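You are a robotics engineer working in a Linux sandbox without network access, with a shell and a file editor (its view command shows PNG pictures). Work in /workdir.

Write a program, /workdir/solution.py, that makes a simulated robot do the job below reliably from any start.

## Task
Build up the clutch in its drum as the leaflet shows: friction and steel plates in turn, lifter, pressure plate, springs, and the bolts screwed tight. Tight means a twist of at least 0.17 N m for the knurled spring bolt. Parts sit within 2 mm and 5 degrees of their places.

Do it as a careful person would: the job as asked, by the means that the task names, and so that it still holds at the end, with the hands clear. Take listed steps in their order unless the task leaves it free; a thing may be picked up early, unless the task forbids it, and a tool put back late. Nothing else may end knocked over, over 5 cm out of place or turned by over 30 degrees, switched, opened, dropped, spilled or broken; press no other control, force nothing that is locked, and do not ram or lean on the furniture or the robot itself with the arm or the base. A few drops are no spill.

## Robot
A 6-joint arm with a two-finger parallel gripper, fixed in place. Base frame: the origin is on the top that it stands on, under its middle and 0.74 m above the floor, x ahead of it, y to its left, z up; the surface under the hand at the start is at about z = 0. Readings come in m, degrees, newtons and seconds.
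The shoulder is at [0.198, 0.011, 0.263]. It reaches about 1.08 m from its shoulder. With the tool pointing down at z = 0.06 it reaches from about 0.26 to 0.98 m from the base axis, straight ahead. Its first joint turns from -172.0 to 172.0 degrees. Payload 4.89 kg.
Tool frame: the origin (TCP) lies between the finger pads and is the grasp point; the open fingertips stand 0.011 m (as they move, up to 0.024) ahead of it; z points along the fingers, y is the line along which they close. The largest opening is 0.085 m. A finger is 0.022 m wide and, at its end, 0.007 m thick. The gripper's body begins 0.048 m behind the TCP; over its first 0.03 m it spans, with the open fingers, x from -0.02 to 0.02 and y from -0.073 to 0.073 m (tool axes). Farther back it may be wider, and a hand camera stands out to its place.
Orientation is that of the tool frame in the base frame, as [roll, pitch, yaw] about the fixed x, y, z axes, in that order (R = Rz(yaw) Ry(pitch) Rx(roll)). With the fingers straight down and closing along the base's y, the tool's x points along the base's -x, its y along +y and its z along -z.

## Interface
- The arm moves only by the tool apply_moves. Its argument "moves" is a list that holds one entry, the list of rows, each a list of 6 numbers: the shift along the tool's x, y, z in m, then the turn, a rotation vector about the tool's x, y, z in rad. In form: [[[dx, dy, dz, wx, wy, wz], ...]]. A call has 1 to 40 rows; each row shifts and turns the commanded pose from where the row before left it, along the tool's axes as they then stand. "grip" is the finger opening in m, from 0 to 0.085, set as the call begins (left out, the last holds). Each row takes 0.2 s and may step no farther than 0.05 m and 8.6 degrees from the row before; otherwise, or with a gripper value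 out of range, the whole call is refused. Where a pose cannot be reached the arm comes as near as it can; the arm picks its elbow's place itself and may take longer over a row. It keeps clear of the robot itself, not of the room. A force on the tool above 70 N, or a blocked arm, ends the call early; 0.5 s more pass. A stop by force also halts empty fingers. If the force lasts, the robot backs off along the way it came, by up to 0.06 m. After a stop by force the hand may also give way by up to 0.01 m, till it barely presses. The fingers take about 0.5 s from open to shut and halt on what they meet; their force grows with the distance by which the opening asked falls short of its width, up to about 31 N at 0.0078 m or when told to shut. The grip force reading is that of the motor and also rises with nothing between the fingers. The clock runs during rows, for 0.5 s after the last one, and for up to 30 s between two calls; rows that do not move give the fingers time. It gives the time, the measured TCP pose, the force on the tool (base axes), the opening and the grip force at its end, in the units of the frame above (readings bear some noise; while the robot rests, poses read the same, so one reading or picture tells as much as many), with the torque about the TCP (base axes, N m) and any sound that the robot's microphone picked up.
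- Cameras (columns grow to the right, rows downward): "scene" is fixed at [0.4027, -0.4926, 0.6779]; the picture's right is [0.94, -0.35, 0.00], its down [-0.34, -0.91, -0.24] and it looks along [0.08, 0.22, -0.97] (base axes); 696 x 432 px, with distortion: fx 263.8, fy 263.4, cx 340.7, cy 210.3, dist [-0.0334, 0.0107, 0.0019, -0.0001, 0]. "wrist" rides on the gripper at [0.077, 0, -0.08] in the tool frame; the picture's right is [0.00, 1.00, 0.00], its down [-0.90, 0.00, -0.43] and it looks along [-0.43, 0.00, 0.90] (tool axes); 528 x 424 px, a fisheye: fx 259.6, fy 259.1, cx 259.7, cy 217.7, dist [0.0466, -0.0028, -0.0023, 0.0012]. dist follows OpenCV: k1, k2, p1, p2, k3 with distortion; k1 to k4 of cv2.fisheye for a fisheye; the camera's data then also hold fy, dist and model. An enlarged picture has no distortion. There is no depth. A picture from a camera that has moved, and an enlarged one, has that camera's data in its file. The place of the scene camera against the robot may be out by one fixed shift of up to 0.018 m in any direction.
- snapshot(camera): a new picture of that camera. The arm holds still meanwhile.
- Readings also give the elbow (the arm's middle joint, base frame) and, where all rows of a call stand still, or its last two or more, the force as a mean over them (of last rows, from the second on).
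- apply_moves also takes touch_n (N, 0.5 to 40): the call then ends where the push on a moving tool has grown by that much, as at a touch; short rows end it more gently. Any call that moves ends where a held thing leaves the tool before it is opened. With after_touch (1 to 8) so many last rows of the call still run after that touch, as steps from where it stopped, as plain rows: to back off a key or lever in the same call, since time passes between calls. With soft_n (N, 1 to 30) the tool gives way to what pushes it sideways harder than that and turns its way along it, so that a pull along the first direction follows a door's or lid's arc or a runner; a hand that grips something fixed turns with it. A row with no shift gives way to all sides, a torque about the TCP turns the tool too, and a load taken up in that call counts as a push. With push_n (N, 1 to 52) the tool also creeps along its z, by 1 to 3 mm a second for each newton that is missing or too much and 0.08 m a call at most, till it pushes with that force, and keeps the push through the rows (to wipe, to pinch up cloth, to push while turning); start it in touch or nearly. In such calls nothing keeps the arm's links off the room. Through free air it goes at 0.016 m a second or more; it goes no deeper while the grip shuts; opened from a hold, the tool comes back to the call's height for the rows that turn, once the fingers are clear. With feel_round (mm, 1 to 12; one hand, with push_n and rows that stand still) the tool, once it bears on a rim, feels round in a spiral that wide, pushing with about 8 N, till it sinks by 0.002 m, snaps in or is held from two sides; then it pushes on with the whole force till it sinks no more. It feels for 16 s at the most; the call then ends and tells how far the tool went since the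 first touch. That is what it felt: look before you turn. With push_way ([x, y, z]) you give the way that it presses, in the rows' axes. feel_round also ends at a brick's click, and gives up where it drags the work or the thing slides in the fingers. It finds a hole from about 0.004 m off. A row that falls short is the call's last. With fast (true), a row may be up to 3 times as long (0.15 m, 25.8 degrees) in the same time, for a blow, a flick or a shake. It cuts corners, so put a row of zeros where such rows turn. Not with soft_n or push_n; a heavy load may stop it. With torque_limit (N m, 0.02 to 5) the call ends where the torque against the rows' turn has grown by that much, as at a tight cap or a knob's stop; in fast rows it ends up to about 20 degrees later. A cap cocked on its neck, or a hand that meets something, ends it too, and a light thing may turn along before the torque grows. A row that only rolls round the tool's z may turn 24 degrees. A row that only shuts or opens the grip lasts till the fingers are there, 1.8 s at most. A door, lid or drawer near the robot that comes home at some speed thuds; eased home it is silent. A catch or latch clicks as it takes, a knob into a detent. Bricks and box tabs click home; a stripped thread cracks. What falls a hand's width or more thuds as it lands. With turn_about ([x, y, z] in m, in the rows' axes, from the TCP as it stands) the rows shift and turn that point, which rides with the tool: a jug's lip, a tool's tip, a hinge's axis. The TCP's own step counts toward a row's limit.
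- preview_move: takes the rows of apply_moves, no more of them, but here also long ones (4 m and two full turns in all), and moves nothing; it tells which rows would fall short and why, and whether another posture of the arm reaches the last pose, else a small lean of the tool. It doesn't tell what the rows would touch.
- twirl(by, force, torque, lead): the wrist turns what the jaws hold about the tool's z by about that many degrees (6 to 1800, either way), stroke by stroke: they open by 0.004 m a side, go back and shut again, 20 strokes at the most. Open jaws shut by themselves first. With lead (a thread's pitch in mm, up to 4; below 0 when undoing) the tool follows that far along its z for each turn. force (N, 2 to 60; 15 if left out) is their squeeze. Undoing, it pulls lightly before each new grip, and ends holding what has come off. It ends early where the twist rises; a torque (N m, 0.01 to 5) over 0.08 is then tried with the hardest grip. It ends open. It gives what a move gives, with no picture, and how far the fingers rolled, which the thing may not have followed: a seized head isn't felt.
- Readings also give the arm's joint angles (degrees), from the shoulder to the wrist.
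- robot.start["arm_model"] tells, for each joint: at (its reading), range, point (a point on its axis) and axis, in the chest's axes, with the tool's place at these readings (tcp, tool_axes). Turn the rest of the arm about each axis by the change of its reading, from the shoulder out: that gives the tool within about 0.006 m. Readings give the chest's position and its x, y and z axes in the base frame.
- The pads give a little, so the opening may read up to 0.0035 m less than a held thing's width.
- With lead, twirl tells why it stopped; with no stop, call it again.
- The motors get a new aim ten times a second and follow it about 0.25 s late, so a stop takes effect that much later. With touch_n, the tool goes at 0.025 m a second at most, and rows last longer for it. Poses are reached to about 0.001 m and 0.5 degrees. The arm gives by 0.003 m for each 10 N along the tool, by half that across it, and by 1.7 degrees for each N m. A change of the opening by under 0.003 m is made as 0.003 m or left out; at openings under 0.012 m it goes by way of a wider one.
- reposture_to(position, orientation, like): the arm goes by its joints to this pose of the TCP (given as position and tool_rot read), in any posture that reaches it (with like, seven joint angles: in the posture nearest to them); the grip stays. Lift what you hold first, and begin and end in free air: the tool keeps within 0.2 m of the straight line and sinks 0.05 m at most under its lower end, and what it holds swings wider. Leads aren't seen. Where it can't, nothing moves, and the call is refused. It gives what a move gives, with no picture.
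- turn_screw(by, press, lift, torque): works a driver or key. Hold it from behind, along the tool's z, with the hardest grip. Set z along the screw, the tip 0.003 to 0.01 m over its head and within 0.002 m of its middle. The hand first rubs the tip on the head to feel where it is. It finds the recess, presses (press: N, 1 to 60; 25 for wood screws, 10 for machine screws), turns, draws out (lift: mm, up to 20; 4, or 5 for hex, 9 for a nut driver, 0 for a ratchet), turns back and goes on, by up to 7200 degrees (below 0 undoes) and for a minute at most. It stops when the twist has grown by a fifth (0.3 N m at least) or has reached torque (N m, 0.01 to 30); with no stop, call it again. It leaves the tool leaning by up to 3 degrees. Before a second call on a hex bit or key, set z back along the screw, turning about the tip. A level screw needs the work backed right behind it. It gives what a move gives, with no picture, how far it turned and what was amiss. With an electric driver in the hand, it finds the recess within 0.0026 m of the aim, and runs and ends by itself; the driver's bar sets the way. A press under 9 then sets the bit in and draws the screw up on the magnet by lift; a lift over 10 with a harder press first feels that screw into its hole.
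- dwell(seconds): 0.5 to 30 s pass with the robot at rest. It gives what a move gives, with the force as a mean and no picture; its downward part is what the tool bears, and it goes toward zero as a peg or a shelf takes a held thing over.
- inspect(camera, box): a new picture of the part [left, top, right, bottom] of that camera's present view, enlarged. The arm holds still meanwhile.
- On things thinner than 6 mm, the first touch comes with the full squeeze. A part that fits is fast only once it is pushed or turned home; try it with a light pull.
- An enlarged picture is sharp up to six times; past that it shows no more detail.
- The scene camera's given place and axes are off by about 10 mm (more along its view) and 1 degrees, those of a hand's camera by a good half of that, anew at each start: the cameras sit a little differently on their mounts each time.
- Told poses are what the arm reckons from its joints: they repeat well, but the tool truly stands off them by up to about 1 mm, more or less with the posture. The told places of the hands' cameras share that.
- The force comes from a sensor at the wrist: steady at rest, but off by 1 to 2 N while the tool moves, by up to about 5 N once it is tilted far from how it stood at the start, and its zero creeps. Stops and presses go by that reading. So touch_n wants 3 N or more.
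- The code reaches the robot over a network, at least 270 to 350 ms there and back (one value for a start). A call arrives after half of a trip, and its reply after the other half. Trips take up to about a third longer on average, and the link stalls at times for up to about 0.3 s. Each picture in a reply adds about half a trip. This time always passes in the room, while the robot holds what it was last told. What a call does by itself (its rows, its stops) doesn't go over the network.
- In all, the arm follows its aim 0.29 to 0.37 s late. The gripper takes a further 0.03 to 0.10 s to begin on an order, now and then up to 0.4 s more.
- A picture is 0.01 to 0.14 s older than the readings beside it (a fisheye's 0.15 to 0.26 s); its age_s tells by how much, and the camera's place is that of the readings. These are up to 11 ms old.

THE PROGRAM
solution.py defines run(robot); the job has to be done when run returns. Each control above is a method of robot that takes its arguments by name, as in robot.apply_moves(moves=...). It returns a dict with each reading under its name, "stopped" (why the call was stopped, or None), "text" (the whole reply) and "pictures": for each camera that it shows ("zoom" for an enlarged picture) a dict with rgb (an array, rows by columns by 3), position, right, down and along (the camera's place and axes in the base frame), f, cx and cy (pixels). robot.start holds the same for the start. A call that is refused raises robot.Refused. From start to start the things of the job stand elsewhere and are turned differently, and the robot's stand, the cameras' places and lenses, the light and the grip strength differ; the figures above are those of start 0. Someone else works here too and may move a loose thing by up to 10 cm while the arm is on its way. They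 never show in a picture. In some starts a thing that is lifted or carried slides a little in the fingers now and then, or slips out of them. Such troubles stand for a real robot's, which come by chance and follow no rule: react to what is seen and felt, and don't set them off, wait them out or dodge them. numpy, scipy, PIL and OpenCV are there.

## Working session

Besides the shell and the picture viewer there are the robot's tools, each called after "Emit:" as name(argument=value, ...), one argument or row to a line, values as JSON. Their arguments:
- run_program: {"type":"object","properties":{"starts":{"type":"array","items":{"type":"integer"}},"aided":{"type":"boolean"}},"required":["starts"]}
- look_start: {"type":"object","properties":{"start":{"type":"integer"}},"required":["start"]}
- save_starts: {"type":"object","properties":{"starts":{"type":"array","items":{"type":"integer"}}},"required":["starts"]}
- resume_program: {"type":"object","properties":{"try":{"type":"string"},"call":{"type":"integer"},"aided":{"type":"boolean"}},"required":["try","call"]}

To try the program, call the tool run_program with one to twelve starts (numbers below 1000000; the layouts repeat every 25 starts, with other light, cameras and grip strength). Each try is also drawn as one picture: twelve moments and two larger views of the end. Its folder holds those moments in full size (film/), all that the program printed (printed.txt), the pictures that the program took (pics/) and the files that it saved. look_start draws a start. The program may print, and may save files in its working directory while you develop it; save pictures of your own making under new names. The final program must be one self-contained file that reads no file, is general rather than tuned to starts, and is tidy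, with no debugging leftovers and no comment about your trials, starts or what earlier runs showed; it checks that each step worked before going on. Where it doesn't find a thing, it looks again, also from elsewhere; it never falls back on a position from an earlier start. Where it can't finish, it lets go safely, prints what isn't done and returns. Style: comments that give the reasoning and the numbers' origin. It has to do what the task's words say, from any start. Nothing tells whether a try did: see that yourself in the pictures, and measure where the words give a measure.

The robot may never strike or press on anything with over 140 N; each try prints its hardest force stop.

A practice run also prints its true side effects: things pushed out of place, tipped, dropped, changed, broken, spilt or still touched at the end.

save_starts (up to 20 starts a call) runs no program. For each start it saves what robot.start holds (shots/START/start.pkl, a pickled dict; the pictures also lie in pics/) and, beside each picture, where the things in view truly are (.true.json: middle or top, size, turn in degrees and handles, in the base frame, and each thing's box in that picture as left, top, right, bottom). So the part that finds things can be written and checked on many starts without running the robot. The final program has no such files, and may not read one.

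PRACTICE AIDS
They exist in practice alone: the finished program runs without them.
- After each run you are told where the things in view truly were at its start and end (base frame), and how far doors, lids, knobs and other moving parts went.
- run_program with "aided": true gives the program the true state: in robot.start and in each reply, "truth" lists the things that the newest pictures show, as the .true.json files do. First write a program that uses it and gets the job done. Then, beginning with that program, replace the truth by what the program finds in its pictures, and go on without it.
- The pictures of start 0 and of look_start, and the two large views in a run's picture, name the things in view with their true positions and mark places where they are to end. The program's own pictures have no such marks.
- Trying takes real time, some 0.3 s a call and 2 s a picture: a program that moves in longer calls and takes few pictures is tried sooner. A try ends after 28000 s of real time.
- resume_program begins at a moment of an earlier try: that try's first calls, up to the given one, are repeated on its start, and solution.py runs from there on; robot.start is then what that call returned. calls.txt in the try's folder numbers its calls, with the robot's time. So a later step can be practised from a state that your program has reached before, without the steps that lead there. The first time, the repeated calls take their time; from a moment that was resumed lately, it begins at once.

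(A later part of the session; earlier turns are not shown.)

```bash
cd /workdir; grep -n -B14 -A10 "PRINT Setback" runs/031_start50/log.txt | cut -c1-230 | head -170
```

```text
144-845 c310 p85    . apply_moves {'grip': 0.0308} [ 499.9 -277.8   69.6] F [2.5, -0.2, 1.3] Tz 0.26 gap 30.3  
145-848 c311 p85    . apply_moves  [ 499.7 -278.5  113.1] F [2.3, -0.5, 0.1] Tz 0.23 gap 30.3  
146-856 c315 p87     sits lifter 0.84 (-0.0 0.1 -0.6 y-0 t1) {err [-0.4  0.  -0.5] y-146 t0}
147-856 c315 p87   plan pressure plate(107.8 -375.7 16.8 y33 t0){err [-0.2  0.3  0.8] y-176 t0} -> Move(0.8 w24 g0.8 <0.0 lean10 cam+0.2 s1 way1.0> <0.0 lean10 cam+0.2 s1 way1.0>)
148-856 c315 p87 > take pressure plate(107.8 -375.7 16.8 y33 t0){err [-0.2  0.3  0.8] y-176 t0} Move(0.8 w24 g0.8 <0.0 lean10 cam+0.2 s1 way1.0> <0.0 lean10 cam+0.2 s1 way1.0>)
149-862 c317 p88     confirm 0.84 0.1 0.2
150-867 c318 p88    . apply_moves  [ 115.9 -379.8   53. ] F [0.3, 0.1, -0.3] Tz 0.0 gap 36.3  
151-876 c324 p88    . apply_moves  [ 115.8 -380.1   45.7] F [0.9, -0.1, -0.4] Tz -0.01 gap 36.3  
152-878 c325 p88    . apply_moves {'grip': 0.0} [ 115.8 -380.1   45.9] F [0.7, 0.3, 0.4] Tz -0.01 gap 23.3  
153-881 c326 p88    . apply_moves  [ 115.9 -378.9   89.3] F [0.4, 0.3, -2.4] Tz -0.02 gap 23.3  
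154-881 c327 p89     hold [0.7  0.8  0.89 0.79 0.89 0.89 0.68 0.61] [0.3 0.1 0.1] [-1.  0.  8.] {err [-0.1 -0.7  0.4] y176 t0} {err [-0.4 -0.5  0.3] y176 t0} (107.6 -374.5 60.3 y-94 t0)
155-881 c327 p89 > put (499.6 -260.0 62.7 y-90 t0) Seat
156-885 c328 p89    . apply_moves  [ 304.5 -375.9  130.3] F [0.3, 1.1, -0.6] Tz 0.0 gap 0.0 stopped in row 9: the held thing left the tool; th 
157-885 c328 p89 ! put Slipped the part left the fingers
158:885 c328 p89 PRINT Setback: the part left the fingers.
159-885 c328 p89 > find_again pressure plate [ 296.1 -372.1   16. ]
160-892 c332 p91   examine [pressure plate] [ 296.1 -372.1   16. ] -> None
161-897 c334 p92 > gather [View]
162-904 c338 p94   examine [pressure plate] [ 214.8 -379.8   15. ] -> pressure plate(214.9 -375.1 26.2 y33 t15){err [-0.1 -0.1  0.2] y-176 t15}
163-904 c338 p94   plan pressure plate(214.9 -375.1 26.2 y33 t15){err [-0.1 -0.1  0.2] y-176 t15} -> Move(0.9 w24 g0.8 <0.1 lean5 cam+0.1 s1 way1.0> <0.0 lean10 cam-0.2 s1 way1.0>)
164-904 c338 p94 > take pressure plate(214.9 -375.1 26.2 y33 t15){err [-0.1 -0.1  0.2] y-176 t15} Move(0.9 w24 g0.8 <0.1 lean5 cam+0.1 s1 way1.0> <0.0 lean10 cam-0.2 s1 way1.0>)
165-915 c340 p95     confirm 0.81 0.4 0.4
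166-920 c341 p95    . apply_moves  [ 215.  -377.1   65. ] F [0.5, 0.0, 0.1] Tz 0.01 gap 36.3  
167-929 c347 p95    . apply_moves  [ 216.2 -376.5   55.4] F [0.7, 0.5, 0.3] Tz -0.01 gap 36.3  
168-931 c348 p95    . apply_moves {'grip': 0.0} [ 216.2 -376.6   55.8] F [0.9, 0.4, 2.2] Tz 0.0 gap 23.3  
169-934 c349 p95    . apply_moves  [ 216.1 -376.8   91.4] F [0.5, 0.6, -1.1] Tz -0.02 gap 0.0 stopped in row 10: the held thing left the tool; t 
170-934 c349 p95 ! take Slipped the part left the fingers
171:934 c349 p95 PRINT Setback: the part left the fingers.
172-936 c350 p95    . apply_moves  [ 216.  -376.8  100.9] F [0.4, 0.2, -0.4] Tz -0.03 gap 0.0  
173-936 c350 p95 > find_again pressure plate [ 214.8 -375.2   16. ]
174-943 c354 p97   examine [pressure plate] [ 214.8 -375.2   16. ] -> pressure plate(215.0 -373.1 23.8 y25 t12){err [ 0.  -0.1 -0.2] y176 t12}
175-943 c354 p97   plan pressure plate(215.0 -373.1 23.8 y25 t12){err [ 0.  -0.1 -0.2] y176 t12} -> Move(0.9 w24 g0.6 <0.2 lean12 cam+0.2 s1 way1.0> <0.0 lean20 cam+0.3 s1 way1.0>)
176-943 c354 p97 > take pressure plate(215.0 -373.1 23.8 y25 t12){err [ 0.  -0.1 -0.2] y176 t12} Move(0.9 w24 g0.6 <0.2 lean12 cam+0.2 s1 way1.0> <0.0 lean20 cam+0.3 s1 way1.0>)
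177-949 c356 p98     confirm 0.86 0.6 0.5
178-953 c357 p98    . apply_moves  [ 212.1 -367.7   60.7] F [0.2, -0.1, 0.3] Tz -0.01 gap 35.9  
179-963 c363 p98    . apply_moves  [ 212.9 -367.6   50.4] F [0.9, 0.2, 0.1] Tz 0.01 gap 35.9  
180-965 c364 p98    . apply_moves {'grip': 0.0} [ 212.8 -367.6   51.1] F [1.3, 0.5, 3.3] Tz -0.04 gap 24.8  
181-968 c365 p98    . apply_moves  [ 212.1 -368.1   97.1] F [0.7, 0.2, -0.9] Tz -0.03 gap 0.0 stopped in row 12: the held thing left the tool; t 
182-968 c365 p98 ! take Slipped the part left the fingers
183:968 c365 p98 PRINT Setback: the part left the fingers.
184-969 c366 p98    . apply_moves  [ 212.3 -368.4   95.9] F [0.6, 0.3, -1.0] Tz -0.03 gap 0.0  
185-969 c366 p98 > find_again pressure plate [ 214.8 -373.6   16. ]
186-975 c370 p100   examine [pressure plate] [ 214.8 -373.6   16. ] -> pressure plate(206.5 -377.5 19.5 y23 t7){err [-0.5 -0.5  0.5] y173 t8}
187-975 c370 p100   plan pressure plate(206.5 -377.5 19.5 y23 t7){err [-0.5 -0.5  0.5] y173 t8} -> Move(0.6 w24 g0.6 <0.0 lean3 cam+0.0 s1 way1.0> <0.0 lean10 cam+0.2 s1 way1.0>)
188-975 c370 p100 > take pressure plate(206.5 -377.5 19.5 y23 t7){err [-0.5 -0.5  0.5] y173 t8} Move(0.6 w24 g0.6 <0.0 lean3 cam+0.0 s1 way1.0> <0.0 lean10 cam+0.2 s1 way1.0>)
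189-982 c372 p101     confirm 0.76 0.3 0.8
190-988 c374 p101    . apply_moves  [ 200.3 -379.8   55.7] F [0.6, 0.5, -0.2] Tz 0.0 gap 36.3  
191-993 c377 p101    . apply_moves  [ 200.1 -380.    46.2] F [0.3, 0.5, 0.1] Tz 0.01 gap 36.3  
192-995 c378 p101    . apply_moves {'grip': 0.0} [ 200.3 -380.4   46.7] F [-1.7, 0.4, 0.5] Tz -0.07 gap 23.3  
193-999 c379 p101    . apply_moves  [ 200.6 -380.    92.3] F [0.3, 0.3, -2.3] Tz -0.02 gap 23.3  
--
298-1402 c563 p128    . apply_moves  [ 499.8 -281.   107.5] F [1.0, 2.3, 1.8] Tz -0.08 gap 23.3 stopped in row 5: the force on the tool changed by 
299-1404 c564 p128    . apply_moves  [ 499.9 -281.8  107.2] F [0.5, 1.6, 1.5] Tz -0.05 gap 23.3 stopped in row 4: the force on the tool changed by 
300-1406 c565 p128    . apply_moves  [ 500.1 -281.6  111.3] F [0.5, 1.9, 0.2] Tz -0.06 gap 23.3  
301-1415 c571 p128    . apply_moves  [ 500.1 -275.4  108.8] F [1.0, 1.3, 1.3] Tz -0.09 gap 23.3 stopped in row 4: the force on the tool changed by 
302-1416 c572 p128    . apply_moves  [ 500.1 -275.1  108.7] F [0.8, 1.7, 1.5] Tz -0.05 gap 23.3 stopped in row 4: the force on the tool changed by 
303-1418 c573 p128    . apply_moves  [ 500.1 -274.9  112.6] F [-0.1, 1.4, 0.7] Tz -0.02 gap 23.3  
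304-1427 c579 p128    . apply_moves  [ 500.4 -280.2  106.6] F [0.0, 1.8, 1.8] Tz -0.07 gap 23.3 stopped in row 7: the force on the tool changed by 
305-1429 c580 p128    . apply_moves  [ 500.4 -280.2  105.9] F [1.2, 2.0, 0.2] Tz -0.09 gap 23.3 stopped in row 3: the force on the tool changed by 
306-1431 c581 p128    . apply_moves {'grip': 0.034} [ 501.3 -280.3  105.7] F [0.3, 1.8, 1.1] Tz -0.02 gap 34.0  
307-1434 c582 p128    . apply_moves  [ 499.8 -278.6  149.9] F [0.7, 2.4, 0.7] Tz -0.07 gap 34.0  
308-1442 c586 p130     sits pressure plate 0.74 (0.1 0.1 -1.0 y-0 t1) {err [-0.4  0.   0.7] y60 t0}
309-1442 c586 p130     sits spring 0.69 (-1.3 -0.9 -1.0 y0 t5) {err [-0.4 -0.  -0.8] y-177 t0}
310-1442 c586 p130     sits spring 0.66 (-0.1 1.6 -0.6 y-0 t5) {err [-0.4  0.1 -0.8] y-161 t180}
311-1442 c586 p130     sits bolt 0.58 (-0.1 -0.1 -4.6 y0 t3) {err [-0.5  0.   5.7] y79 t0}
312:1442 c586 p130 PRINT Setback: a bolt is not in its place.
313-1442 c586 p130 > find_again bolt [ 499.5 -290.    75. ]
314-1450 c590 p132   examine [bolt] [ 499.5 -290.    75. ] -> bolt(499.6 -289.9 81.9 y-38 t3){err [-0.7  0.4 -0.6] y79 t0}
315-1461 c594 p134     sits pressure plate 0.74 (0.1 -0.2 -0.2 y-0 t0) {err [-0.4  0.   0.7] y60 t0}
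316-1461 c594 p134     sits spring 0.69 (-1.4 -1.0 -0.6 y0 t5) {err [-0.4 -0.  -0.8] y-177 t0}
317-1461 c594 p134     sits spring 0.7 (-0.1 1.6 -0.1 y0 t5) {err [-0.4  0.1 -0.8] y-161 t180}
318-1461 c594 p134 > take bolt(499.6 -289.9 81.9 y-38 t3){err [-0.7  0.4 -0.6] y79 t0} Move(1.0 w24 g0.6 <0.3 lean48 cam-0.7 s1 way0.7> <0.1 lean40 cam+0.6 s1 way1.0>)
319-1470 c596 p135     confirm 0.84 0.6 2.5
320-1474 c597 p135    . apply_moves  [ 496.7 -269.9   97.5] F [1.1, 3.0, 1.9] Tz -0.24 gap 34.0  
321-1484 c603 p135    . apply_moves  [ 494.2 -276.    91. ] F [0.9, 2.2, 2.0] Tz -0.19 gap 34.0  
322-1486 c604 p135    . apply_moves {'grip': 0.0} [ 494.2 -275.9   91. ] F [1.0, 2.7, 1.9] Tz -0.21 gap 23.3  
323-1487 c605 p135    . apply_moves  [ 494.6 -275.3   94.9] F [0.1, -1.5, 5.3] Tz -0.23 gap 23.3 stopped in row 3: the force on the tool changed by 
324-1490 c606 p135    . apply_moves {'grip': 0.034} [ 494.7 -275.3   94.9] F [1.3, 2.7, 1.7] Tz -0.26 gap 34.0  
325-1490 c606 p135 ! take Trouble the hand snagged on its way out
326:1490 c606 p135 PRINT Setback: the hand snagged on its way out.
327-1493 c607 p135    . apply_moves  [ 504.3 -243.2  118.8] F [1.1, 1.6, 1.4] Tz -0.16 gap 34.0  
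328-1493 c607 p135 > find_again bolt [ 499.9 -289.3   75. ]
329-1501 c611 p137   examine [bolt] [ 499.9 -289.3   75. ] -> bolt(499.5 -290.5 86.7 y72 t5){err [-0.8 -1.4 -1.8] y69 t0}
330-1512 c615 p139     sits pressure plate 0.76 (0.1 -0.0 -0.1 y-0 t0) {err [-0.4  0.   0.7] y60 t0}
331-1512 c615 p139     sits spring 0.68 (-1.2 -1.1 -0.5 y0 t5) {err [-0.4 -0.  -0.8] y-177 t0}
332-1512 c615 p139     sits spring 0.71 (-0.1 1.5 0.0 y-0 t5) {err [-0.4  0.1 -0.8] y-161 t180}
333-1520 c619 p141     sits pressure plate 0.77 (0.0 -0.2 -0.1 y-0 t0) {err [-0.4  0.   0.7] y60 t0}
334-1520 c619 p141     sits spring 0.69 (-1.5 -1.0 -0.5 y0 t6) {err [-0.4 -0.  -0.8] y-177 t0}
335-1520 c619 p141     sits spring 0.71 (0.0 1.5 0.0 y-0 t5) {err [-0.4  0.1 -0.8] y-161 t180}
336-1520 c619 p141     sits bolt 0.7 (0.6 -0.2 -1.3 y0 t1) {err [-0.5  0.  -0.3] y69 t0}
--
350-1573 c643 p144    . apply_moves  [ 547.8 -237.3  136.7] F [1.7, 2.4, 0.9] Tz 0.21 gap 34.4  
351-1581 c647 p146     sits pressure plate 0.77 (0.0 -0.0 0.2 y-0 t0) {err [-0.4  0.   0.7] y60 t0}
352-1581 c647 p146     sits spring 0.67 (-0.4 0.1 -0.1 y0 t1) {err [-0.4  0.1 -0.8] y-161 t180}
353-1581 c647 p146     sits bolt 0.79 (0.1 0.1 0.2 y0 t2) {err [-0.5  0.  -0.3] y69 t0}
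354-1581 c647 p146     sits bolt 0.84 (0.1 -0.0 -0.3 y-0 t2) {err [-0.4 -0.  -0.3] y16 t0}
355-1581 c647 p146   plan bolt(396.8 -181.9 11.7 y93 t90){err [ 0.5 -0.4 -0.3] y-87 t90} -> Move(3.2 w24 g1.1 <1.5 lean33 cam-0.5 s-1 way1.0> <0.6 lean60 cam+0.9 s1 way1.0>)
356-1581 c647 p146 > take bolt(396.8 -181.9 11.7 y93 t90){err [ 0.5 -0.4 -0.3] y-87 t90} Move(3.2 w24 g1.1 <1.5 lean33 cam-0.5 s-1 way1.0> <0.6 lean60 cam+0.9 s1 way1.0>)
357-1603 c649 p146    . reposture_to  [ 687.3 -145.5  182.9] F [4.2, 1.4, 5.5] Tz 0.06 gap 84.7  
358-1610 c651 p147     confirm 0.83 0.7 1.1
359-1617 c654 p147    . apply_moves  [ 390.8 -176.2   41.1] F [0.4, 1.4, 1.7] Tz -0.08 gap 34.4  
360-1626 c660 p147    . apply_moves  [ 390.9 -177.    32.1] F [1.4, 1.4, 1.7] Tz -0.14 gap 34.4  
361-1628 c661 p147    . apply_moves {'grip': 0.0} [ 390.9 -177.    32.1] F [1.1, 1.4, 1.9] Tz -0.14 gap 23.3  
362-1631 c662 p147    . apply_moves  [ 391.8 -175.9   70.6] F [0.8, 1.4, 0.9] Tz -0.12 gap 0.0 stopped in row 11: the held thing left the tool; t 
363-1631 c662 p147 ! take Slipped the part left the fingers
364:1631 c662 p147 PRINT Setback: the part left the fingers.
365-1633 c663 p147    . apply_moves  [ 390.3 -177.    76.6] F [1.2, 1.4, 0.8] Tz -0.15 gap 0.0  
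366-1633 c663 p147 > find_again bolt [ 397.5 -180.8   16. ]
367-1640 c667 p149   examine [bolt] [ 397.5 -180.8   16. ] -> bolt(398.4 -177.6 11.7 y87 t90){err [-0.2 -0.1 -0.3] y-3 t90}
368-1640 c667 p149   plan bolt(398.4 -177.6 11.7 y87 t90){err [-0.2 -0.1 -0.3] y-3 t90} -> Move(2.9 w24 g1.5 <1.2 lean52 cam-0.7 s1 way1.0> <0.1 lean40 cam+0.6 s1 way1.0>)
369-1640 c667 p149 > take bolt(398.4 -177.6 11.7 y87 t90){err [-0.2 -0.1 -0.3] y-3 t90} Move(2.9 w24 g1.5 <1.2 lean52 cam-0.7 s1 way1.0> <0.1 lean40 cam+0.6 s1 way1.0>)
370-1667 c669 p149    . reposture_to  [546.9 169.1 182.9] F [5.5, 0.7, 3.7] Tz 0.75 gap 85.1  
371-1674 c671 p150     confirm 0.84 0.6 0.8
372-1680 c673 p150    . apply_moves  [ 394.8 -164.7   38.9] F [1.7, 2.9, 2.8] Tz -0.25 gap 34.4  
373-1689 c679 p150    . apply_moves  [ 394.  -164.7   30.2] F [1.3, 2.4, 2.6] Tz -0.19 gap 34.4  
374-1691 c680 p150    . apply_moves {'grip': 0.0} [ 394.  -164.6   30.2] F [1.4, 2.2, 2.8] Tz -0.2 gap 23.7  
```

```bash
cd /workdir; sed -n 268,300p runs/031_start50/log.txt | cut -c1-200; grep -h -E "tw |twirl [0-9-]" runs/031_start*/log.txt | grep "tw " | cut -c1-150 | awk '{$1="";$2="";$3="";print}' | head -80
```

```text
1291 c500 p125     sits spring 0.7 (-0.8 -1.2 -0.5 y-0 t5) {err [-1.4 -0.  -0.8] y177 t0}
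1291 c500 p125     sits spring 0.65 (-0.6 1.2 -0.2 y-0 t4) {err [-0.4  0.1 -0.8] y-159 t180}
1291 c500 p125   plan bolt(396.8 -181.9 11.7 y93 t90){err [ 0.5 -0.4 -0.3] y-87 t90} -> Move(3.2 w24 g1.1 <1.5 lean33 cam-0.5 s-1 way1.0> <0.6 lean60 cam+0.9 s1 way1.0>)
1291 c500 p125   plan bolt(494.9 -112.1 11.7 y-96 t90){err [-1.   0.3 -0.3] y83 t90} -> Move(2.2 w24 g1.3 <0.3 lean30 cam+0.5 s1 way1.0> <0.6 lean60 cam-0.9 s1 way1.0>)
1291 c500 p125   plan bolt(175.8 -156.5 20.0 y-17 t90){err [-0.2 -0.4 -0. ] y-124 t90} -> Move(1.4 w24 g0.7 <0.5 lean50 cam+0.8 s1 way1.0> <0.1 lean40 cam-0.6 s1 way1.0>)
1291 c500 p125 > take bolt(175.8 -156.5 20.0 y-17 t90){err [-0.2 -0.4 -0. ] y-124 t90} Move(1.4 w24 g0.7 <0.5 lean50 cam+0.8 s1 way1.0> <0.1 lean40 cam-0.6 s1 way1.0>)
1298 c502 p126     confirm 0.91 0.4 0.7
1302 c503 p126    . apply_moves  [ 189.9 -160.6   42.1] F [1.8, 1.5, 1.3] Tz 0.19 gap 34.4  
1312 c509 p126    . apply_moves  [ 190.  -160.3   32.5] F [2.2, 1.5, 1.1] Tz 0.21 gap 34.4  
1314 c510 p126    . apply_moves {'grip': 0.0} [ 189.9 -160.2   32.5] F [2.1, 2.0, 0.7] Tz 0.22 gap 23.7  
1317 c511 p126    . apply_moves  [ 189.9 -161.1   78.6] F [1.6, 1.5, 0.0] Tz 0.15 gap 23.7  
1317 c512 p127     hold [0.84 0.69 0.69 0.68] [0.2 0.1 0.2] [-0. -0.  0.] {err [-0.1  0.3 -0. ] y-127 t90} {err [-0.3  0.5 -0. ] y-127 t90} (175.7 -156.6 66.0 y-17 t90)
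1317 c512 p127 > put (499.5 -290.0 88.2 y-90 t0) Seat
1323 c514 p128     hold [0.39 0.51 0.5  0.26] [ 1.  -0.   0.8] [ 0. -3. -0.] {err [-0.2  6.   2.1] y104 t7} {err [-0.3  5.7  0.8] y104 t7} (499.7 -289.7 132.3 y-90 t3)
1337 c522 p128    . apply_moves  [ 499.8 -279.1  121.6] F [0.6, 1.9, 1.9] Tz -0.05 gap 23.3 stopped in row 5: the force on the tool changed by 
1339 c523 p128    . apply_moves  [ 499.3 -279.1  121.7] F [0.6, 2.0, 2.2] Tz -0.05 gap 23.3 stopped in row 4: the force on the tool changed by 
1341 c524 p128    . apply_moves  [ 499.8 -278.5  125.3] F [0.7, 1.8, 0.1] Tz -0.08 gap 23.3  
1350 c530 p128    . apply_moves  [ 500.1 -281.1  121.9] F [0.4, 2.2, 1.8] Tz -0.04 gap 23.3 stopped in row 6: the force on the tool changed by 
1352 c531 p128    . apply_moves  [ 500.3 -281.   121.9] F [0.4, 1.5, 2.1] Tz -0.05 gap 23.3 stopped in row 4: the force on the tool changed by 
1353 c532 p128    . apply_moves  [ 500.2 -280.6  125.1] F [0.2, 2.2, 0.9] Tz -0.05 gap 23.3  
1364 c538 p128    . apply_moves  [ 499.8 -276.7  109.2] F [0.8, 1.4, 2.4] Tz -0.06 gap 23.3 stopped in row 14: the force on the tool changed b 
1365 c539 p128    . apply_moves  [ 499.9 -276.6  109.2] F [0.5, 0.6, 2.5] Tz -0.04 gap 23.3 stopped in row 4: the force on the tool changed by 
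1367 c540 p128    . apply_moves  [ 499.7 -277.   113.1] F [0.3, 1.7, 1.2] Tz -0.02 gap 23.3  
1376 c546 p128    . apply_moves  [ 501.2 -278.8  109.3] F [0.2, 2.4, 1.9] Tz -0.05 gap 23.3 stopped in row 5: the force on the tool changed by 
1378 c547 p128    . apply_moves  [ 501.2 -278.6  109.3] F [0.8, 1.7, 2.2] Tz -0.08 gap 23.3 stopped in row 4: the force on the tool changed by 
1379 c548 p128    . apply_moves  [ 501.1 -279.1  113.3] F [0.4, 3.0, 0.3] Tz -0.07 gap 23.3  
1388 c554 p128    . apply_moves  [ 498.3 -278.9  109. ] F [0.8, 2.1, 1.3] Tz -0.05 gap 23.3 stopped in row 5: the force on the tool changed by 
1390 c555 p128    . apply_moves  [ 499.2 -278.2  107.6] F [1.2, 1.9, 1.4] Tz -0.11 gap 23.3 stopped in row 5: the force on the tool changed by 
1392 c556 p128    . apply_moves  [ 499.2 -278.5  107.4] F [1.1, 2.3, 1.7] Tz -0.09 gap 23.3 stopped in row 4: the force on the tool changed by 
1393 c557 p128    . apply_moves  [ 498.5 -278.6  111.6] F [0.4, 1.9, 0.7] Tz -0.03 gap 23.3  
1402 c563 p128    . apply_moves  [ 499.8 -281.   107.5] F [1.0, 2.3, 1.8] Tz -0.08 gap 23.3 stopped in row 5: the force on the tool changed by 
1404 c564 p128    . apply_moves  [ 499.9 -281.8  107.2] F [0.5, 1.6, 1.5] Tz -0.05 gap 23.3 stopped in row 4: the force on the tool changed by 
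1406 c565 p128    . apply_moves  [ 500.1 -281.6  111.3] F [0.5, 1.9, 0.2] Tz -0.06 gap 23.3  
   tw [0.15] [1.5 1. 0.4] 26.5
   tw [0.15 0.2 0.17 0.17 0.21] [1. 1. 0.] 27.0
   tw [0.15] [ 0.1 -0.1 -0.2] 26.7
   tw [0.15 0.1 0.21 0.13 0.23] [ 0.2 0.6 -0.1] 26.8
   tw [0.23] [ 1.3 0. -0.2] 26.6
   tw [0.23 0.2 0.22 0.19] [ 1. 0.5 -0.4] 26.9
   tw [0.41] [-1.1 -3.2 2. ] 38.1
   tw [0.41 0.36 0.42 0.39] [-0.8 -0.9 2.3] 37.5
   tw [0.29] [-0.6 -3.9 2.1] 38.0
   tw [0.29 0.17 0.22 0.32] [-0.4 -4.5 1.7] 37.3
   tw [0.41] [ 0.8 -2. 2.2] 37.9
   tw [0.41 0.38 0.38 0.34] [ 0.1 -3.9 1.6] 38.1
   tw [0.19] [-0.2 -0.1 -1.3] 29.9
   tw [0.19 0.26 0.23 0.2 ] [-0.7 1.5 -1.1] 29.6
   tw [0.27] [-1. 0.3 -1.3] 30.3
   tw [0.27 0.08 0.28 0.26] [ 0.1 0.7 -1.6] 30.0
   tw [0.29] [-0.9 0.3 -2.2] 29.7
   tw [0.29 0.37 0.27 0.19] [-0.8 0.1 -2.2] 29.9
   tw [0.32] [0.2 0.5 0.5] 43.6
   tw [0.32 0.23 0.26 0.32] [ 0. -1. 0.2] 44.1
   tw [0.41] [ 1.9 -0.9 0.1] 44.1
   tw [0.41 0.61 0.55 0.43] [0.9 0. 0.6] 43.7
   tw [0.3] [ 0.4 -0.5 0.2] 44.1
   tw [0.3 0.41 0.31 0.26] [ 0.8 -0.7 0.3] 43.4
   tw [0.41] [ 0.2 -2. -0.2] 30.8
   tw [0.41 0.34 0.44 0.4 ] [-1.4 0.5 0.1] 30.8
   tw [0.22] [ 0.6 -1.5 0.2] 30.6
   tw [0.22 0.28 0.2 0.25] [-0.7 0.1 0.4] 30.4
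   tw [0.33] [-0.6 -0.1 0.3] 31.0
   tw [0.33 0.29 0.3 0.33] [-0.5 -0.1 0. ] 30.9
   tw [0.34] [ 0.3 -0.8 -0.2] 43.0
   tw [0.34 0.33 0.37 0.31] [ 0.1 -0.1 -0.7] 43.3
   tw [0.41] [ 1.9 -3.4 -0.8] 42.9
   tw [0.41 0.48 0.4 0.34] [ 0.9 -3. -1.2] 43.0
   tw [0.28] [ 1.3 0.2 -0.5] 42.9
   tw [0.28 0.43 0.35 0.22] [ 0.9 -0.2 0. ] 42.5
   tw [0.24] [-0.4 0. -0.7] 28.7
   tw [0.24 0.2 0.26 0.28] [-0.3 0.6 -0.2] 28.9
   tw [0.12] [-1. 0.9 -0.6] 29.3
   tw [0.12 0.15 0.12 0.16 0.26 0.25] [0.2 1.1 0.1] 29.4
   tw [0.27] [ 0.3 1.1 -0.7] 28.4
   tw [0.27 0.31 0.31 0.2 ] [ 0. -0.8 -0.1] 28.6
   tw [0.21] [-0.7 0.4 1.2] 34.9
   tw [0.21 0.35 0.27 0.22] [-0.2 1.7 1.4] 35.0
   tw [0.31] [-0.6 1.5 1.3] 35.0
   tw [0.31 0.23 0.24 0.29] [-0.7 1.4 1.2] 35.2
   tw [0.24] [-1.1 1.5 1.2] 34.3
   tw [0.24 0.28 0.25 0.16] [-0.8 1.3 2. ] 34.2
   tw [0.29] [-0.1 -0.7 1. ] 35.4
   tw [0.29 0.37 0.27 0.22] [-1.1 0.1 1.1] 35.4
   tw [0.2] [0.2 0.4 1. ] 35.4
   tw [0.2 0.33 0.27 0.23] [-0.3 -0.7 1.1] 36.4
   tw [0.38] [ 0. -0.9 1.6] 35.9
   tw [0.38 0.34 0.44 0.39] [1.1 0.4 0.6] 35.8
   tw [0.34] [2.9 1.9 0.9] 31.2
   tw [0.34 0.27 0.33 0.31] [1.2 1. 0.5] 29.9
   tw [0.22] [1.6 0.5 0.6] 30.7
   tw [0.22 0.28 0.22 0.22] [3.1 2.7 0.4] 30.3
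   tw [0.3] [0.1 0.4 1.4] 30.6
   tw [0.3 0.27 0.3 0.32] [3.3 0.9 0.5] 31.1
   tw [0.22] [ 2.9 -0.2 1. ] 22.4
   tw [0.22 0.2 0.14 0.16] [3.3 0.1 0.9] 21.5
   tw [0.27] [4. 0.8 1.1] 22.1
   tw [0.27 0.2 0.17 0.23] [0.8 0.6 1.2] 21.9
   tw [0.15] [0.3 1.3 1.7] 22.0
   tw [0.15 0.22 0.15 0.15 0.19] [0.4 1.3 2.1] 21.4
```

View /workdir/runs/031_start60/film.png

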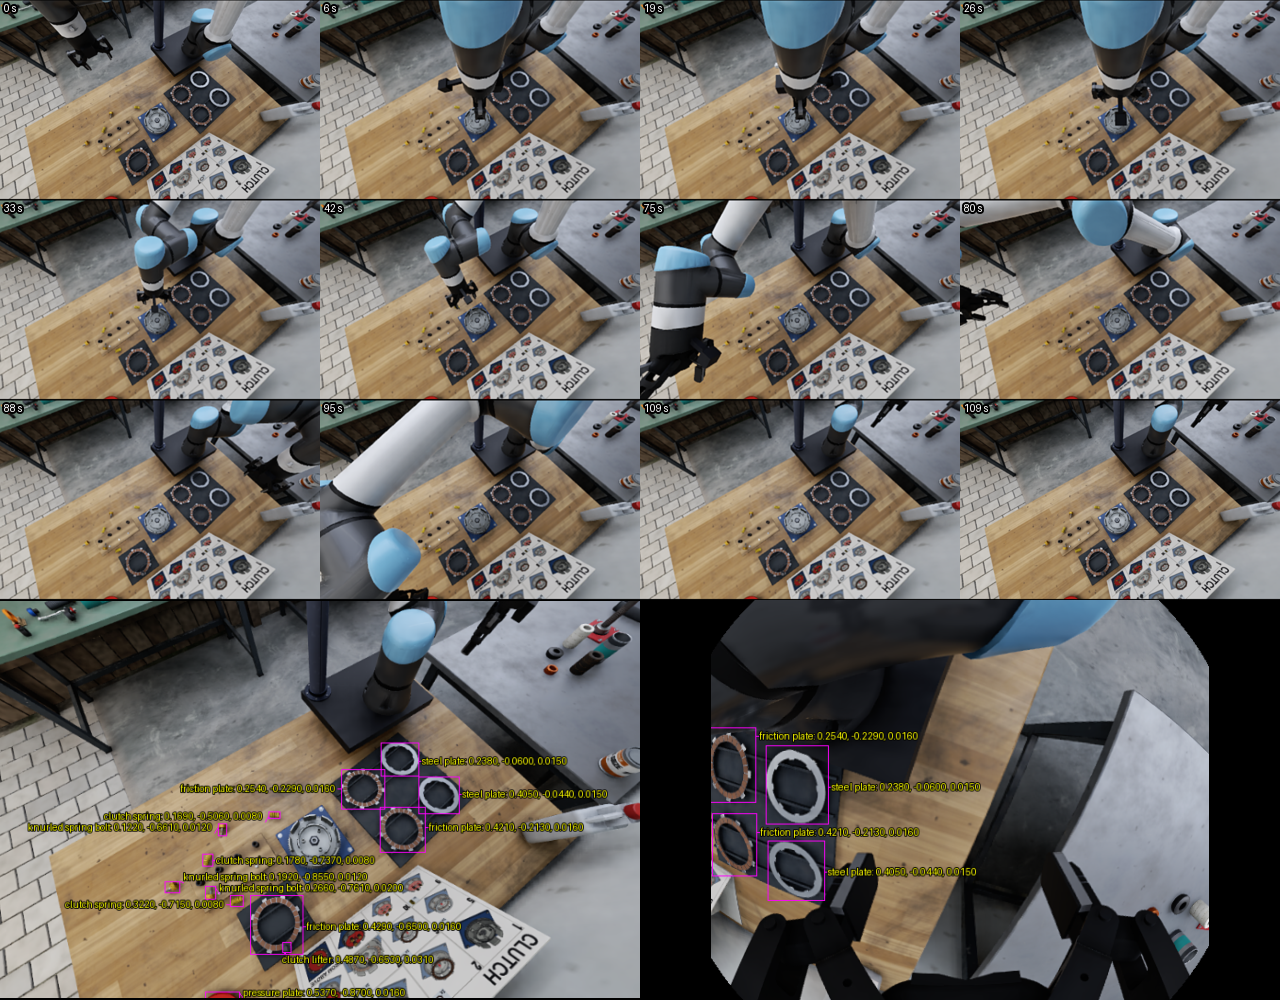

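```bash
cd /workdir; cat src/10_body.py; sed -n 40,122p src/00_head.py; ls runs/031_start60/film | tail -3; cat runs/031_start60/printed.txt
```

```text
# ---------------------------------------------------------------------------- the robot's body

OPEN = 85 * MM
PAD_HALF_WIDTH = 11 * MM


def fingertip(gap):
    """How far the fingertips stand ahead of the TCP. Each rides on a 57.5 mm link, which gives
    the stated 11 mm when open and 24 mm when nearly shut."""
    return np.sqrt((57.5 * MM) ** 2 - (gap / 2 - 5.5 * MM) ** 2) - 33 * MM


def beads(a, b, radius, count):
    """Spheres (x, y, z, radius) in a row from a to b."""
    return np.c_[np.linspace(a, b, count), np.full(count, radius)]


# The hand's body and camera as spheres in the tool frame. The radii hold 3 mm to spare, the camera's
# 8 mm, as its place on the mount varies.
HAND_BODY = np.vstack([beads((0, -22, -70), (0, 22, -70), 24, 3), beads((0, -18, -90), (0, 18, -90), 24, 2),
                       beads((0, 0, -120), (0, 0, -270), 46, 7), beads((-41, -6, -94), (-41, 6, -94), 22, 2),
                       beads((-41, -6, -112), (-41, 6, -112), 22, 2), [55, 0, -113, 16], [80, 0, -97, 28]]) * MM


@lru_cache(64)
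def finger_spheres(gap):
    """The fingers' linkages, and their pads. These have to work close to things, so they are given
    by bare points on their outline."""
    tip, half = fingertip(gap) / MM, gap / 2 / MM
    links, pad = [], [beads((-11, half + 3.5, tip), (11, half + 3.5, tip), 0, 5)]
    for y, width, end in ((half, 11, tip), (half + 7, 11, tip), (half + 13, 7, tip - 5.5)):
        pad += [beads((x, y, end), (x, y, tip - 38), 0, 9) for x in (-width, width)]
        pad.append(beads((-width / 2, y, end), (width / 2, y, end), 0, 3))
    for x in (-7, 7):
        links += [beads((x, half + 7.5, tip - 45), (1.7 * x, 13, -78), 11, 6),
                  beads((x, half + 26, tip - 51), (1.7 * x, 47 + 0.4 * half, -80), 11, 5)]
    return [np.vstack(group) * [MM, side * MM, MM, MM] for group in (links, pad) for side in (-1, 1)]


# A rough hand (fingers, body, camera last), with the berth that the robot keeps from itself.
HAND_BULK = np.vstack([beads((0, -35, -10), (0, 35, -10), 36, 2), beads((0, -45, -60), (0, 45, -60), 42, 2),
                       beads((-8, 0, -100), (0, 0, -220), 58, 3), [80, 0, -97, 34]]) * MM


class Kinematics:
    """Closed-form kinematics of the arm, sized from robot.start. The wrist has two postures: on
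    side 1 the hand hangs beyond the forearm's end and reaches far; on side -1 it hangs short of
    it and reaches close to the robot."""

    def __init__(self, start):
        model = start["arm_model"]
        point = np.array(model["point"]) + [0, 0, start["chest position"][2]]
        across = np.array(model["axis"][1])

        def in_plane(v):
            return np.linalg.norm(v - across * (v @ across))

        self.foot = point[0]
        self.upper = in_plane(point[3] - point[1])
        self.fore = in_plane(point[4] - point[3])
        self.offset = (point[5] - point[0]) @ across
        self.wrist = abs((point[6] - point[5]) @ model["axis"][5])
        self.tool = (np.array(model["tcp"]) - model["point"][5]) @ model["axis"][6]
        # The third listed joint is a dummy. The arm halts 5 degrees short of the stated ranges.
        # Elbow and wrist are also kept from stretching out and from folding onto the arm.
        self.limits = (np.delete(model["range"], 2, 0) + [8, -8]) * DEG
        self.limits[2] = 16 * DEG, 153 * DEG
        self.limits[4] = 18 * DEG, 140 * DEG

    def to_plane(self, q):
        """Joint angles with shoulder, elbow and first wrist joint replaced by the wrist's reach,
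        height and pitch: straight lines in these terms make level, predictable paths."""
        c = np.array(q, float)
        bend = c[..., 1] + c[..., 2]
        reach = self.upper * np.sin(c[..., 1]) + self.fore * np.sin(bend)
        height = self.upper * np.cos(c[..., 1]) + self.fore * np.cos(bend)
        c[..., 1], c[..., 2], c[..., 3] = reach, height, bend - c[..., 3]
        return c

    def from_plane(self, c):
        """The reverse of to_plane; NaN where the wrist is out of reach."""
        q = np.array(c, float)
        cosine = ((q[..., 1] ** 2 + q[..., 2] ** 2 - self.upper ** 2 - self.fore ** 2)
                  / (2 * self.upper * self.fore))
        elbow = np.arccos(np.where(abs(cosine) <= 1, cosine, np.nan))
        shoulder = (np.arctan2(q[..., 1], q[..., 2])
                    - np.arctan2(self.fore * np.sin(elbow), self.upper + self.fore * np.cos(elbow)))
        q[..., 1], q[..., 2], q[..., 3] = shoulder, elbow, shoulder + elbow - q[..., 3]
        return q

    def longest_reach(self, height):
        stretch = self.limits[2, 0] + 0.1 * DEG
        span = self.upper ** 2 + self.fore ** 2 + 2 * self.upper * self.fore * np.cos(stretch)
        return np.sqrt(np.maximum(span - height ** 2, 0))

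    @staticmethod
    def _axes(swing, pitch):
        out = np.stack([np.cos(swing), np.sin(swing), 0 * swing], -1)
        sin, cos = np.sin(pitch)[:, None], np.cos(pitch)[:, None]
        return out, np.cross(UP, out), cos * out - sin * UP, -cos * UP - sin * out

    def joints(self, poses, side):
        """Joint angles for each pose; a row of NaN where it is out of reach."""
        poses = np.asarray(poses).reshape(-1, 4, 4)
        x, z = poses[:, :3, 0], poses[:, :3, 2]
        centre = poses[:, :3, 3] - self.tool * z - self.foot
        ratio = self.offset / np.maximum(np.hypot(centre[:, 0], centre[:, 1]), 1e-6)
        swing = np.arctan2(centre[:, 1], centre[:, 0]) - np.arcsin(np.where(ratio < 0.9, ratio, np.nan))
        out, across, _, _ = self._axes(swing, swing)
        pitch = np.arctan2(-side * (z * out).sum(1), -side * z[:, 2])
        ahead = self._axes(swing, pitch)[2]
        first = centre - self.wrist * ahead
        roll = np.arctan2((np.cross(-ahead, x) * z).sum(1), -(ahead * x).sum(1))
        lean = side * np.arccos(np.clip((z * across).sum(1), -1, 1))
        q = self.from_plane(np.c_[swing, (first * out).sum(1), first[:, 2], pitch, lean, roll])
        q[:, 3] = self.limits[3].mean() + wrap(q[:, 3] - self.limits[3].mean())
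        q[~(self.spare(q) >= 0)] = np.nan
        return q

    def spare(self, q):
        """How far the joint that is nearest to a limit still is from it."""
        q = np.where(np.arange(6) == 4, abs(q), q)
        return np.minimum(q - self.limits[:, 0], self.limits[:, 1] - q).min(-1)

    def poses(self, q):
        c = self.to_plane(np.atleast_2d(q))
        out, across, ahead, under = self._axes(c[:, 0], c[:, 3])
        z = np.sin(c[:, 4:5]) * under + np.cos(c[:, 4:5]) * across
        x = -np.cos(c[:, 5:]) * ahead - np.sin(c[:, 5:]) * np.cross(z, ahead)
        at = (self.foot + c[:, 1:2] * out + c[:, 2:3] * UP + self.offset * across
              + self.wrist * ahead + self.tool * z)
        poses = np.tile(np.eye(4), (len(c), 1, 1))
        poses[:, :3] = np.stack([x, np.cross(z, x), z, at], -1)
        return poses

    def link_spheres(self, q):
        """Spheres round the wrist with half the forearm, round the elbow with the upper arm, and
        round the base and shoulder. The wrist housings are 40 mm in radius and the big joints
        60 mm; the rest is spare."""
        c = self.to_plane(q)
        out, across, ahead, _ = self._axes(c[:, 0], c[:, 3])
        foot = np.tile(self.foot, (len(q), 1))
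        elbow = foot + self.upper * (np.sin(q[:, 1:2]) * out + np.cos(q[:, 1:2]) * UP)
        first = foot + c[:, 1:2] * out + c[:, 2:3] * UP
        second = first + self.offset * across

        def row(a, b, radius, count):
            centres = np.linspace(a, b, count, axis=1)
            return np.concatenate([centres, np.full((len(q), count, 1), radius)], -1)

        side = 0.138 * across
        groups = ([row((elbow + first) / 2, first, 0.05, 5), row(first - 0.035 * across, second, 0.055, 5),
                   row(second - 0.03 * ahead, second + self.wrist * ahead, 0.055, 4)],
                  [row(foot + side, elbow + side, 0.06, 9), row(elbow, elbow + 1.15 * side, 0.07, 4)],
                  [row(foot - 0.14 * UP, foot + 0.02 * UP, 0.075, 4), row(foot, foot + 1.15 * side, 0.075, 4)])
        return [np.concatenate(group, 1) for group in groups]


class Solid:
    """An obstacle: a box (half sizes) or a tube (inner and outer radius, half height)."""

    def __init__(self, pose, size, is_tube):
        self.pose, self.size, self.is_tube = pose, np.array(size, float), is_tube
        self.bound = np.linalg.norm(self.size[1:] if is_tube else self.size)

    def distance(self, points):
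        """Signed distance from the surface."""
        x, y, z = abs(self.pose[:3, :3].T @ (points.reshape(-1, 3) - self.pose[:3, 3]).T)
        if self.is_tube:
            radius = np.sqrt(x * x + y * y)
            over = np.array([np.maximum(self.size[0] - radius, radius - self.size[1]), z - self.size[2]])
        else:
            over = np.array([x, y, z]) - self.size[:, None]
        return (np.sqrt((np.maximum(over, 0) ** 2).sum(0)) + np.minimum(over.max(0), 0)).reshape(points.shape[:-1])

    def chord(self, points, eye):
        """How much of the line from each point to the eye runs inside."""
        start = (points - self.pose[:3, 3]) @ self.pose[:3, :3]
        way = (eye - points) @ self.pose[:3, :3] + 1e-12

        def slab(k):
            middle, half = -start[:, k] / way[:, k], self.size[k] / abs(way[:, k])
            return middle - half, middle + half

        def barrel(radius):
            speed = (way[:, :2] ** 2).sum(1)
            middle = -(start[:, :2] * way[:, :2]).sum(1) / speed
            half = np.sqrt(np.maximum(middle ** 2 + (radius ** 2 - (start[:, :2] ** 2).sum(1)) / speed, 0))
            return middle - half, middle + half

        def common(*spans):
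            enter, leave = zip(*spans)
            return np.maximum(np.min(leave, 0).clip(0, 1) - np.max(enter, 0).clip(0, 1), 0)

        if not self.is_tube:
            share = common(slab(0), slab(1), slab(2))
        else:
            share = common(slab(2), barrel(self.size[1]))
            if self.size[0] > 0:
                share -= common(slab(2), barrel(self.size[0]))
        return share * np.linalg.norm(way, axis=1)

    def moved(self, pose):
        return Solid(pose @ self.pose, self.size, self.is_tube)


def box(pose, x, y, z):
    """A box that spans these ranges (mm) in the pose's frame."""
    spans = np.array([x, y, z], float) * MM
    return Solid(pose @ shift(*spans.mean(1)), (spans[:, 1] - spans[:, 0]) / 2, False)


def tube(pose, radius, low, high, bore=None):
    """A cylinder or tube (mm) along the pose's z."""
    size = np.array([-radius if bore is None else bore, radius, (high - low) / 2]) * MM
    return Solid(pose @ shift(z=(low + high) / 2 * MM), size, True)


# The robot's own plate, the pedestal under it and the mast on it.
ROBOT_STAND = [box(np.eye(4), (-115, 160), (-225, 135), (76, 102)), tube(np.eye(4), 135, 0, 80),
               tube(shift(-0.07, -0.17), 35, 100, 1200)]
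ROBOT_COLUMN = tube(shift(0.06), 80, 0, 350)
BENCH_TOP = box(np.eye(4), (-3000, 3000), (-3000, 3000), (-500, 0))
# Parts that have not been found yet may stand this high anywhere.
CLUTTER = BENCH_TOP.moved(shift(z=35 * MM))


def room_round(spheres, solids, enough=0.03):
    """The least free distance of each set of spheres (sets x spheres x 4), capped at enough."""
    centres, radii = spheres[..., :3], spheres[..., 3]
    middle = centres.mean(1)
    extent = (np.linalg.norm(centres - middle[:, None], axis=-1) + radii).max(1)
    room = np.full(len(spheres), enough)
    for solid in solids:
        near = np.flatnonzero((solid.distance(middle) - extent < room) & (room > -3 * MM))
        if len(near):
            room[near] = np.minimum(room[near], (solid.distance(centres[near]) - radii[near]).min(1))
    return room


def clearance(points, solids, enough=0.03):
    """How far each point is from the nearest solid, capped at enough."""
    return room_round(np.pad(np.reshape(points, (-1, 1, 3)), ((0, 0), (0, 0), (0, 1))), solids, enough)


def room_between(these, those):
    far = np.linalg.norm(these[:, :, None, :3] - those[:, None, :, :3], axis=-1)
    return (far - these[:, :, None, 3] - those[:, None, :, 3]).min((1, 2))


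def place_spheres(poses, spheres):
    centres = spheres[:, :3] @ poses[:, :3, :3].transpose(0, 2, 1) + poses[:, None, :3, 3]
    return np.concatenate([centres, np.broadcast_to(spheres[:, 3:], centres.shape[:2] + (1,))], -1)


def wrap(angle, period=2 * np.pi):
    return (angle + period / 2) % period - period / 2


def shift(x=0.0, y=0.0, z=0.0):
    pose = np.eye(4)
    pose[:3, 3] = x, y, z
    return pose


def turn(x=0.0, y=0.0, z=0.0):
    """The pose that turns by this rotation vector."""
    pose = np.eye(4)
    pose[:3, :3] = cv2.Rodrigues(np.array([x, y, z], float))[0]
    return pose


def inverse(pose):
    back = np.eye(4)
    back[:3, :3] = pose[:3, :3].T
    back[:3, 3] = -pose[:3, :3].T @ pose[:3, 3]
    return back


def carry(pose, points):
    """Points given in a pose's frame, in the frame that the pose is given in."""
    return np.asarray(points, float) @ pose[:3, :3].T + pose[:3, 3]


def rotvec(pose):
    return Rotation.from_matrix(pose[:3, :3]).as_rotvec()


def blend(a, b, share):
    """The pose that share of the straight way from a to b."""
    pose = a @ turn(*share * rotvec(inverse(a) @ b))
    pose[:3, 3] = a[:3, 3] + share * (b[:3, 3] - a[:3, 3])
    return pose


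def apart(a, b):
    """Distance and angle between two poses."""
    return np.linalg.norm(a[:3, 3] - b[:3, 3]), np.linalg.norm(rotvec(inverse(a) @ b))


def beside(a, b):
    """Level distance between two poses."""
    return np.linalg.norm(a[:2, 3] - b[:2, 3])


def yaw_of(pose):
    return np.arctan2(pose[1, 0] - pose[0, 1], pose[0, 0] + pose[1, 1])


def tilt_of(pose):
    return np.arccos(np.clip(pose[2, 2], -1, 1))


def level(pose):
    return shift(*pose[:3, 3]) @ turn(z=yaw_of(pose))


def along(point, axis):
    """A pose whose z is this axis and whose y is level."""
    heading = np.arctan2(axis[1], axis[0])
    return shift(*point) @ turn(z=heading) @ turn(y=np.arccos(np.clip(axis[2], -1, 1)))


def straight(a, b, step, angle=4 * DEG):
    """Poses on the straight way from a (left out) to b."""
    far, turned = apart(a, b)
    count = max(1, int(np.ceil(max(far / step, turned / angle))))
    return [blend(a, b, (i + 1) / count) for i in range(count)]


def compass(count):
    return np.arange(count) * 2 * np.pi / count


FINGERS_DOWN = turn(y=np.pi)
CORNERS = np.array(list(itertools.product((-1.0, 1.0), repeat=3)))

09_95s.png
10_109s.png
11_109s.png
Stopped: the arm fell short of a pose.
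Not done: all of the clutch.
calls 35 pics 18 t 108.7 cpu 17 missing ['friction plate', 'steel plate', 'pressure plate', 'spring', 'bolt', 'lifter'] fixtures 0 MB 177
```

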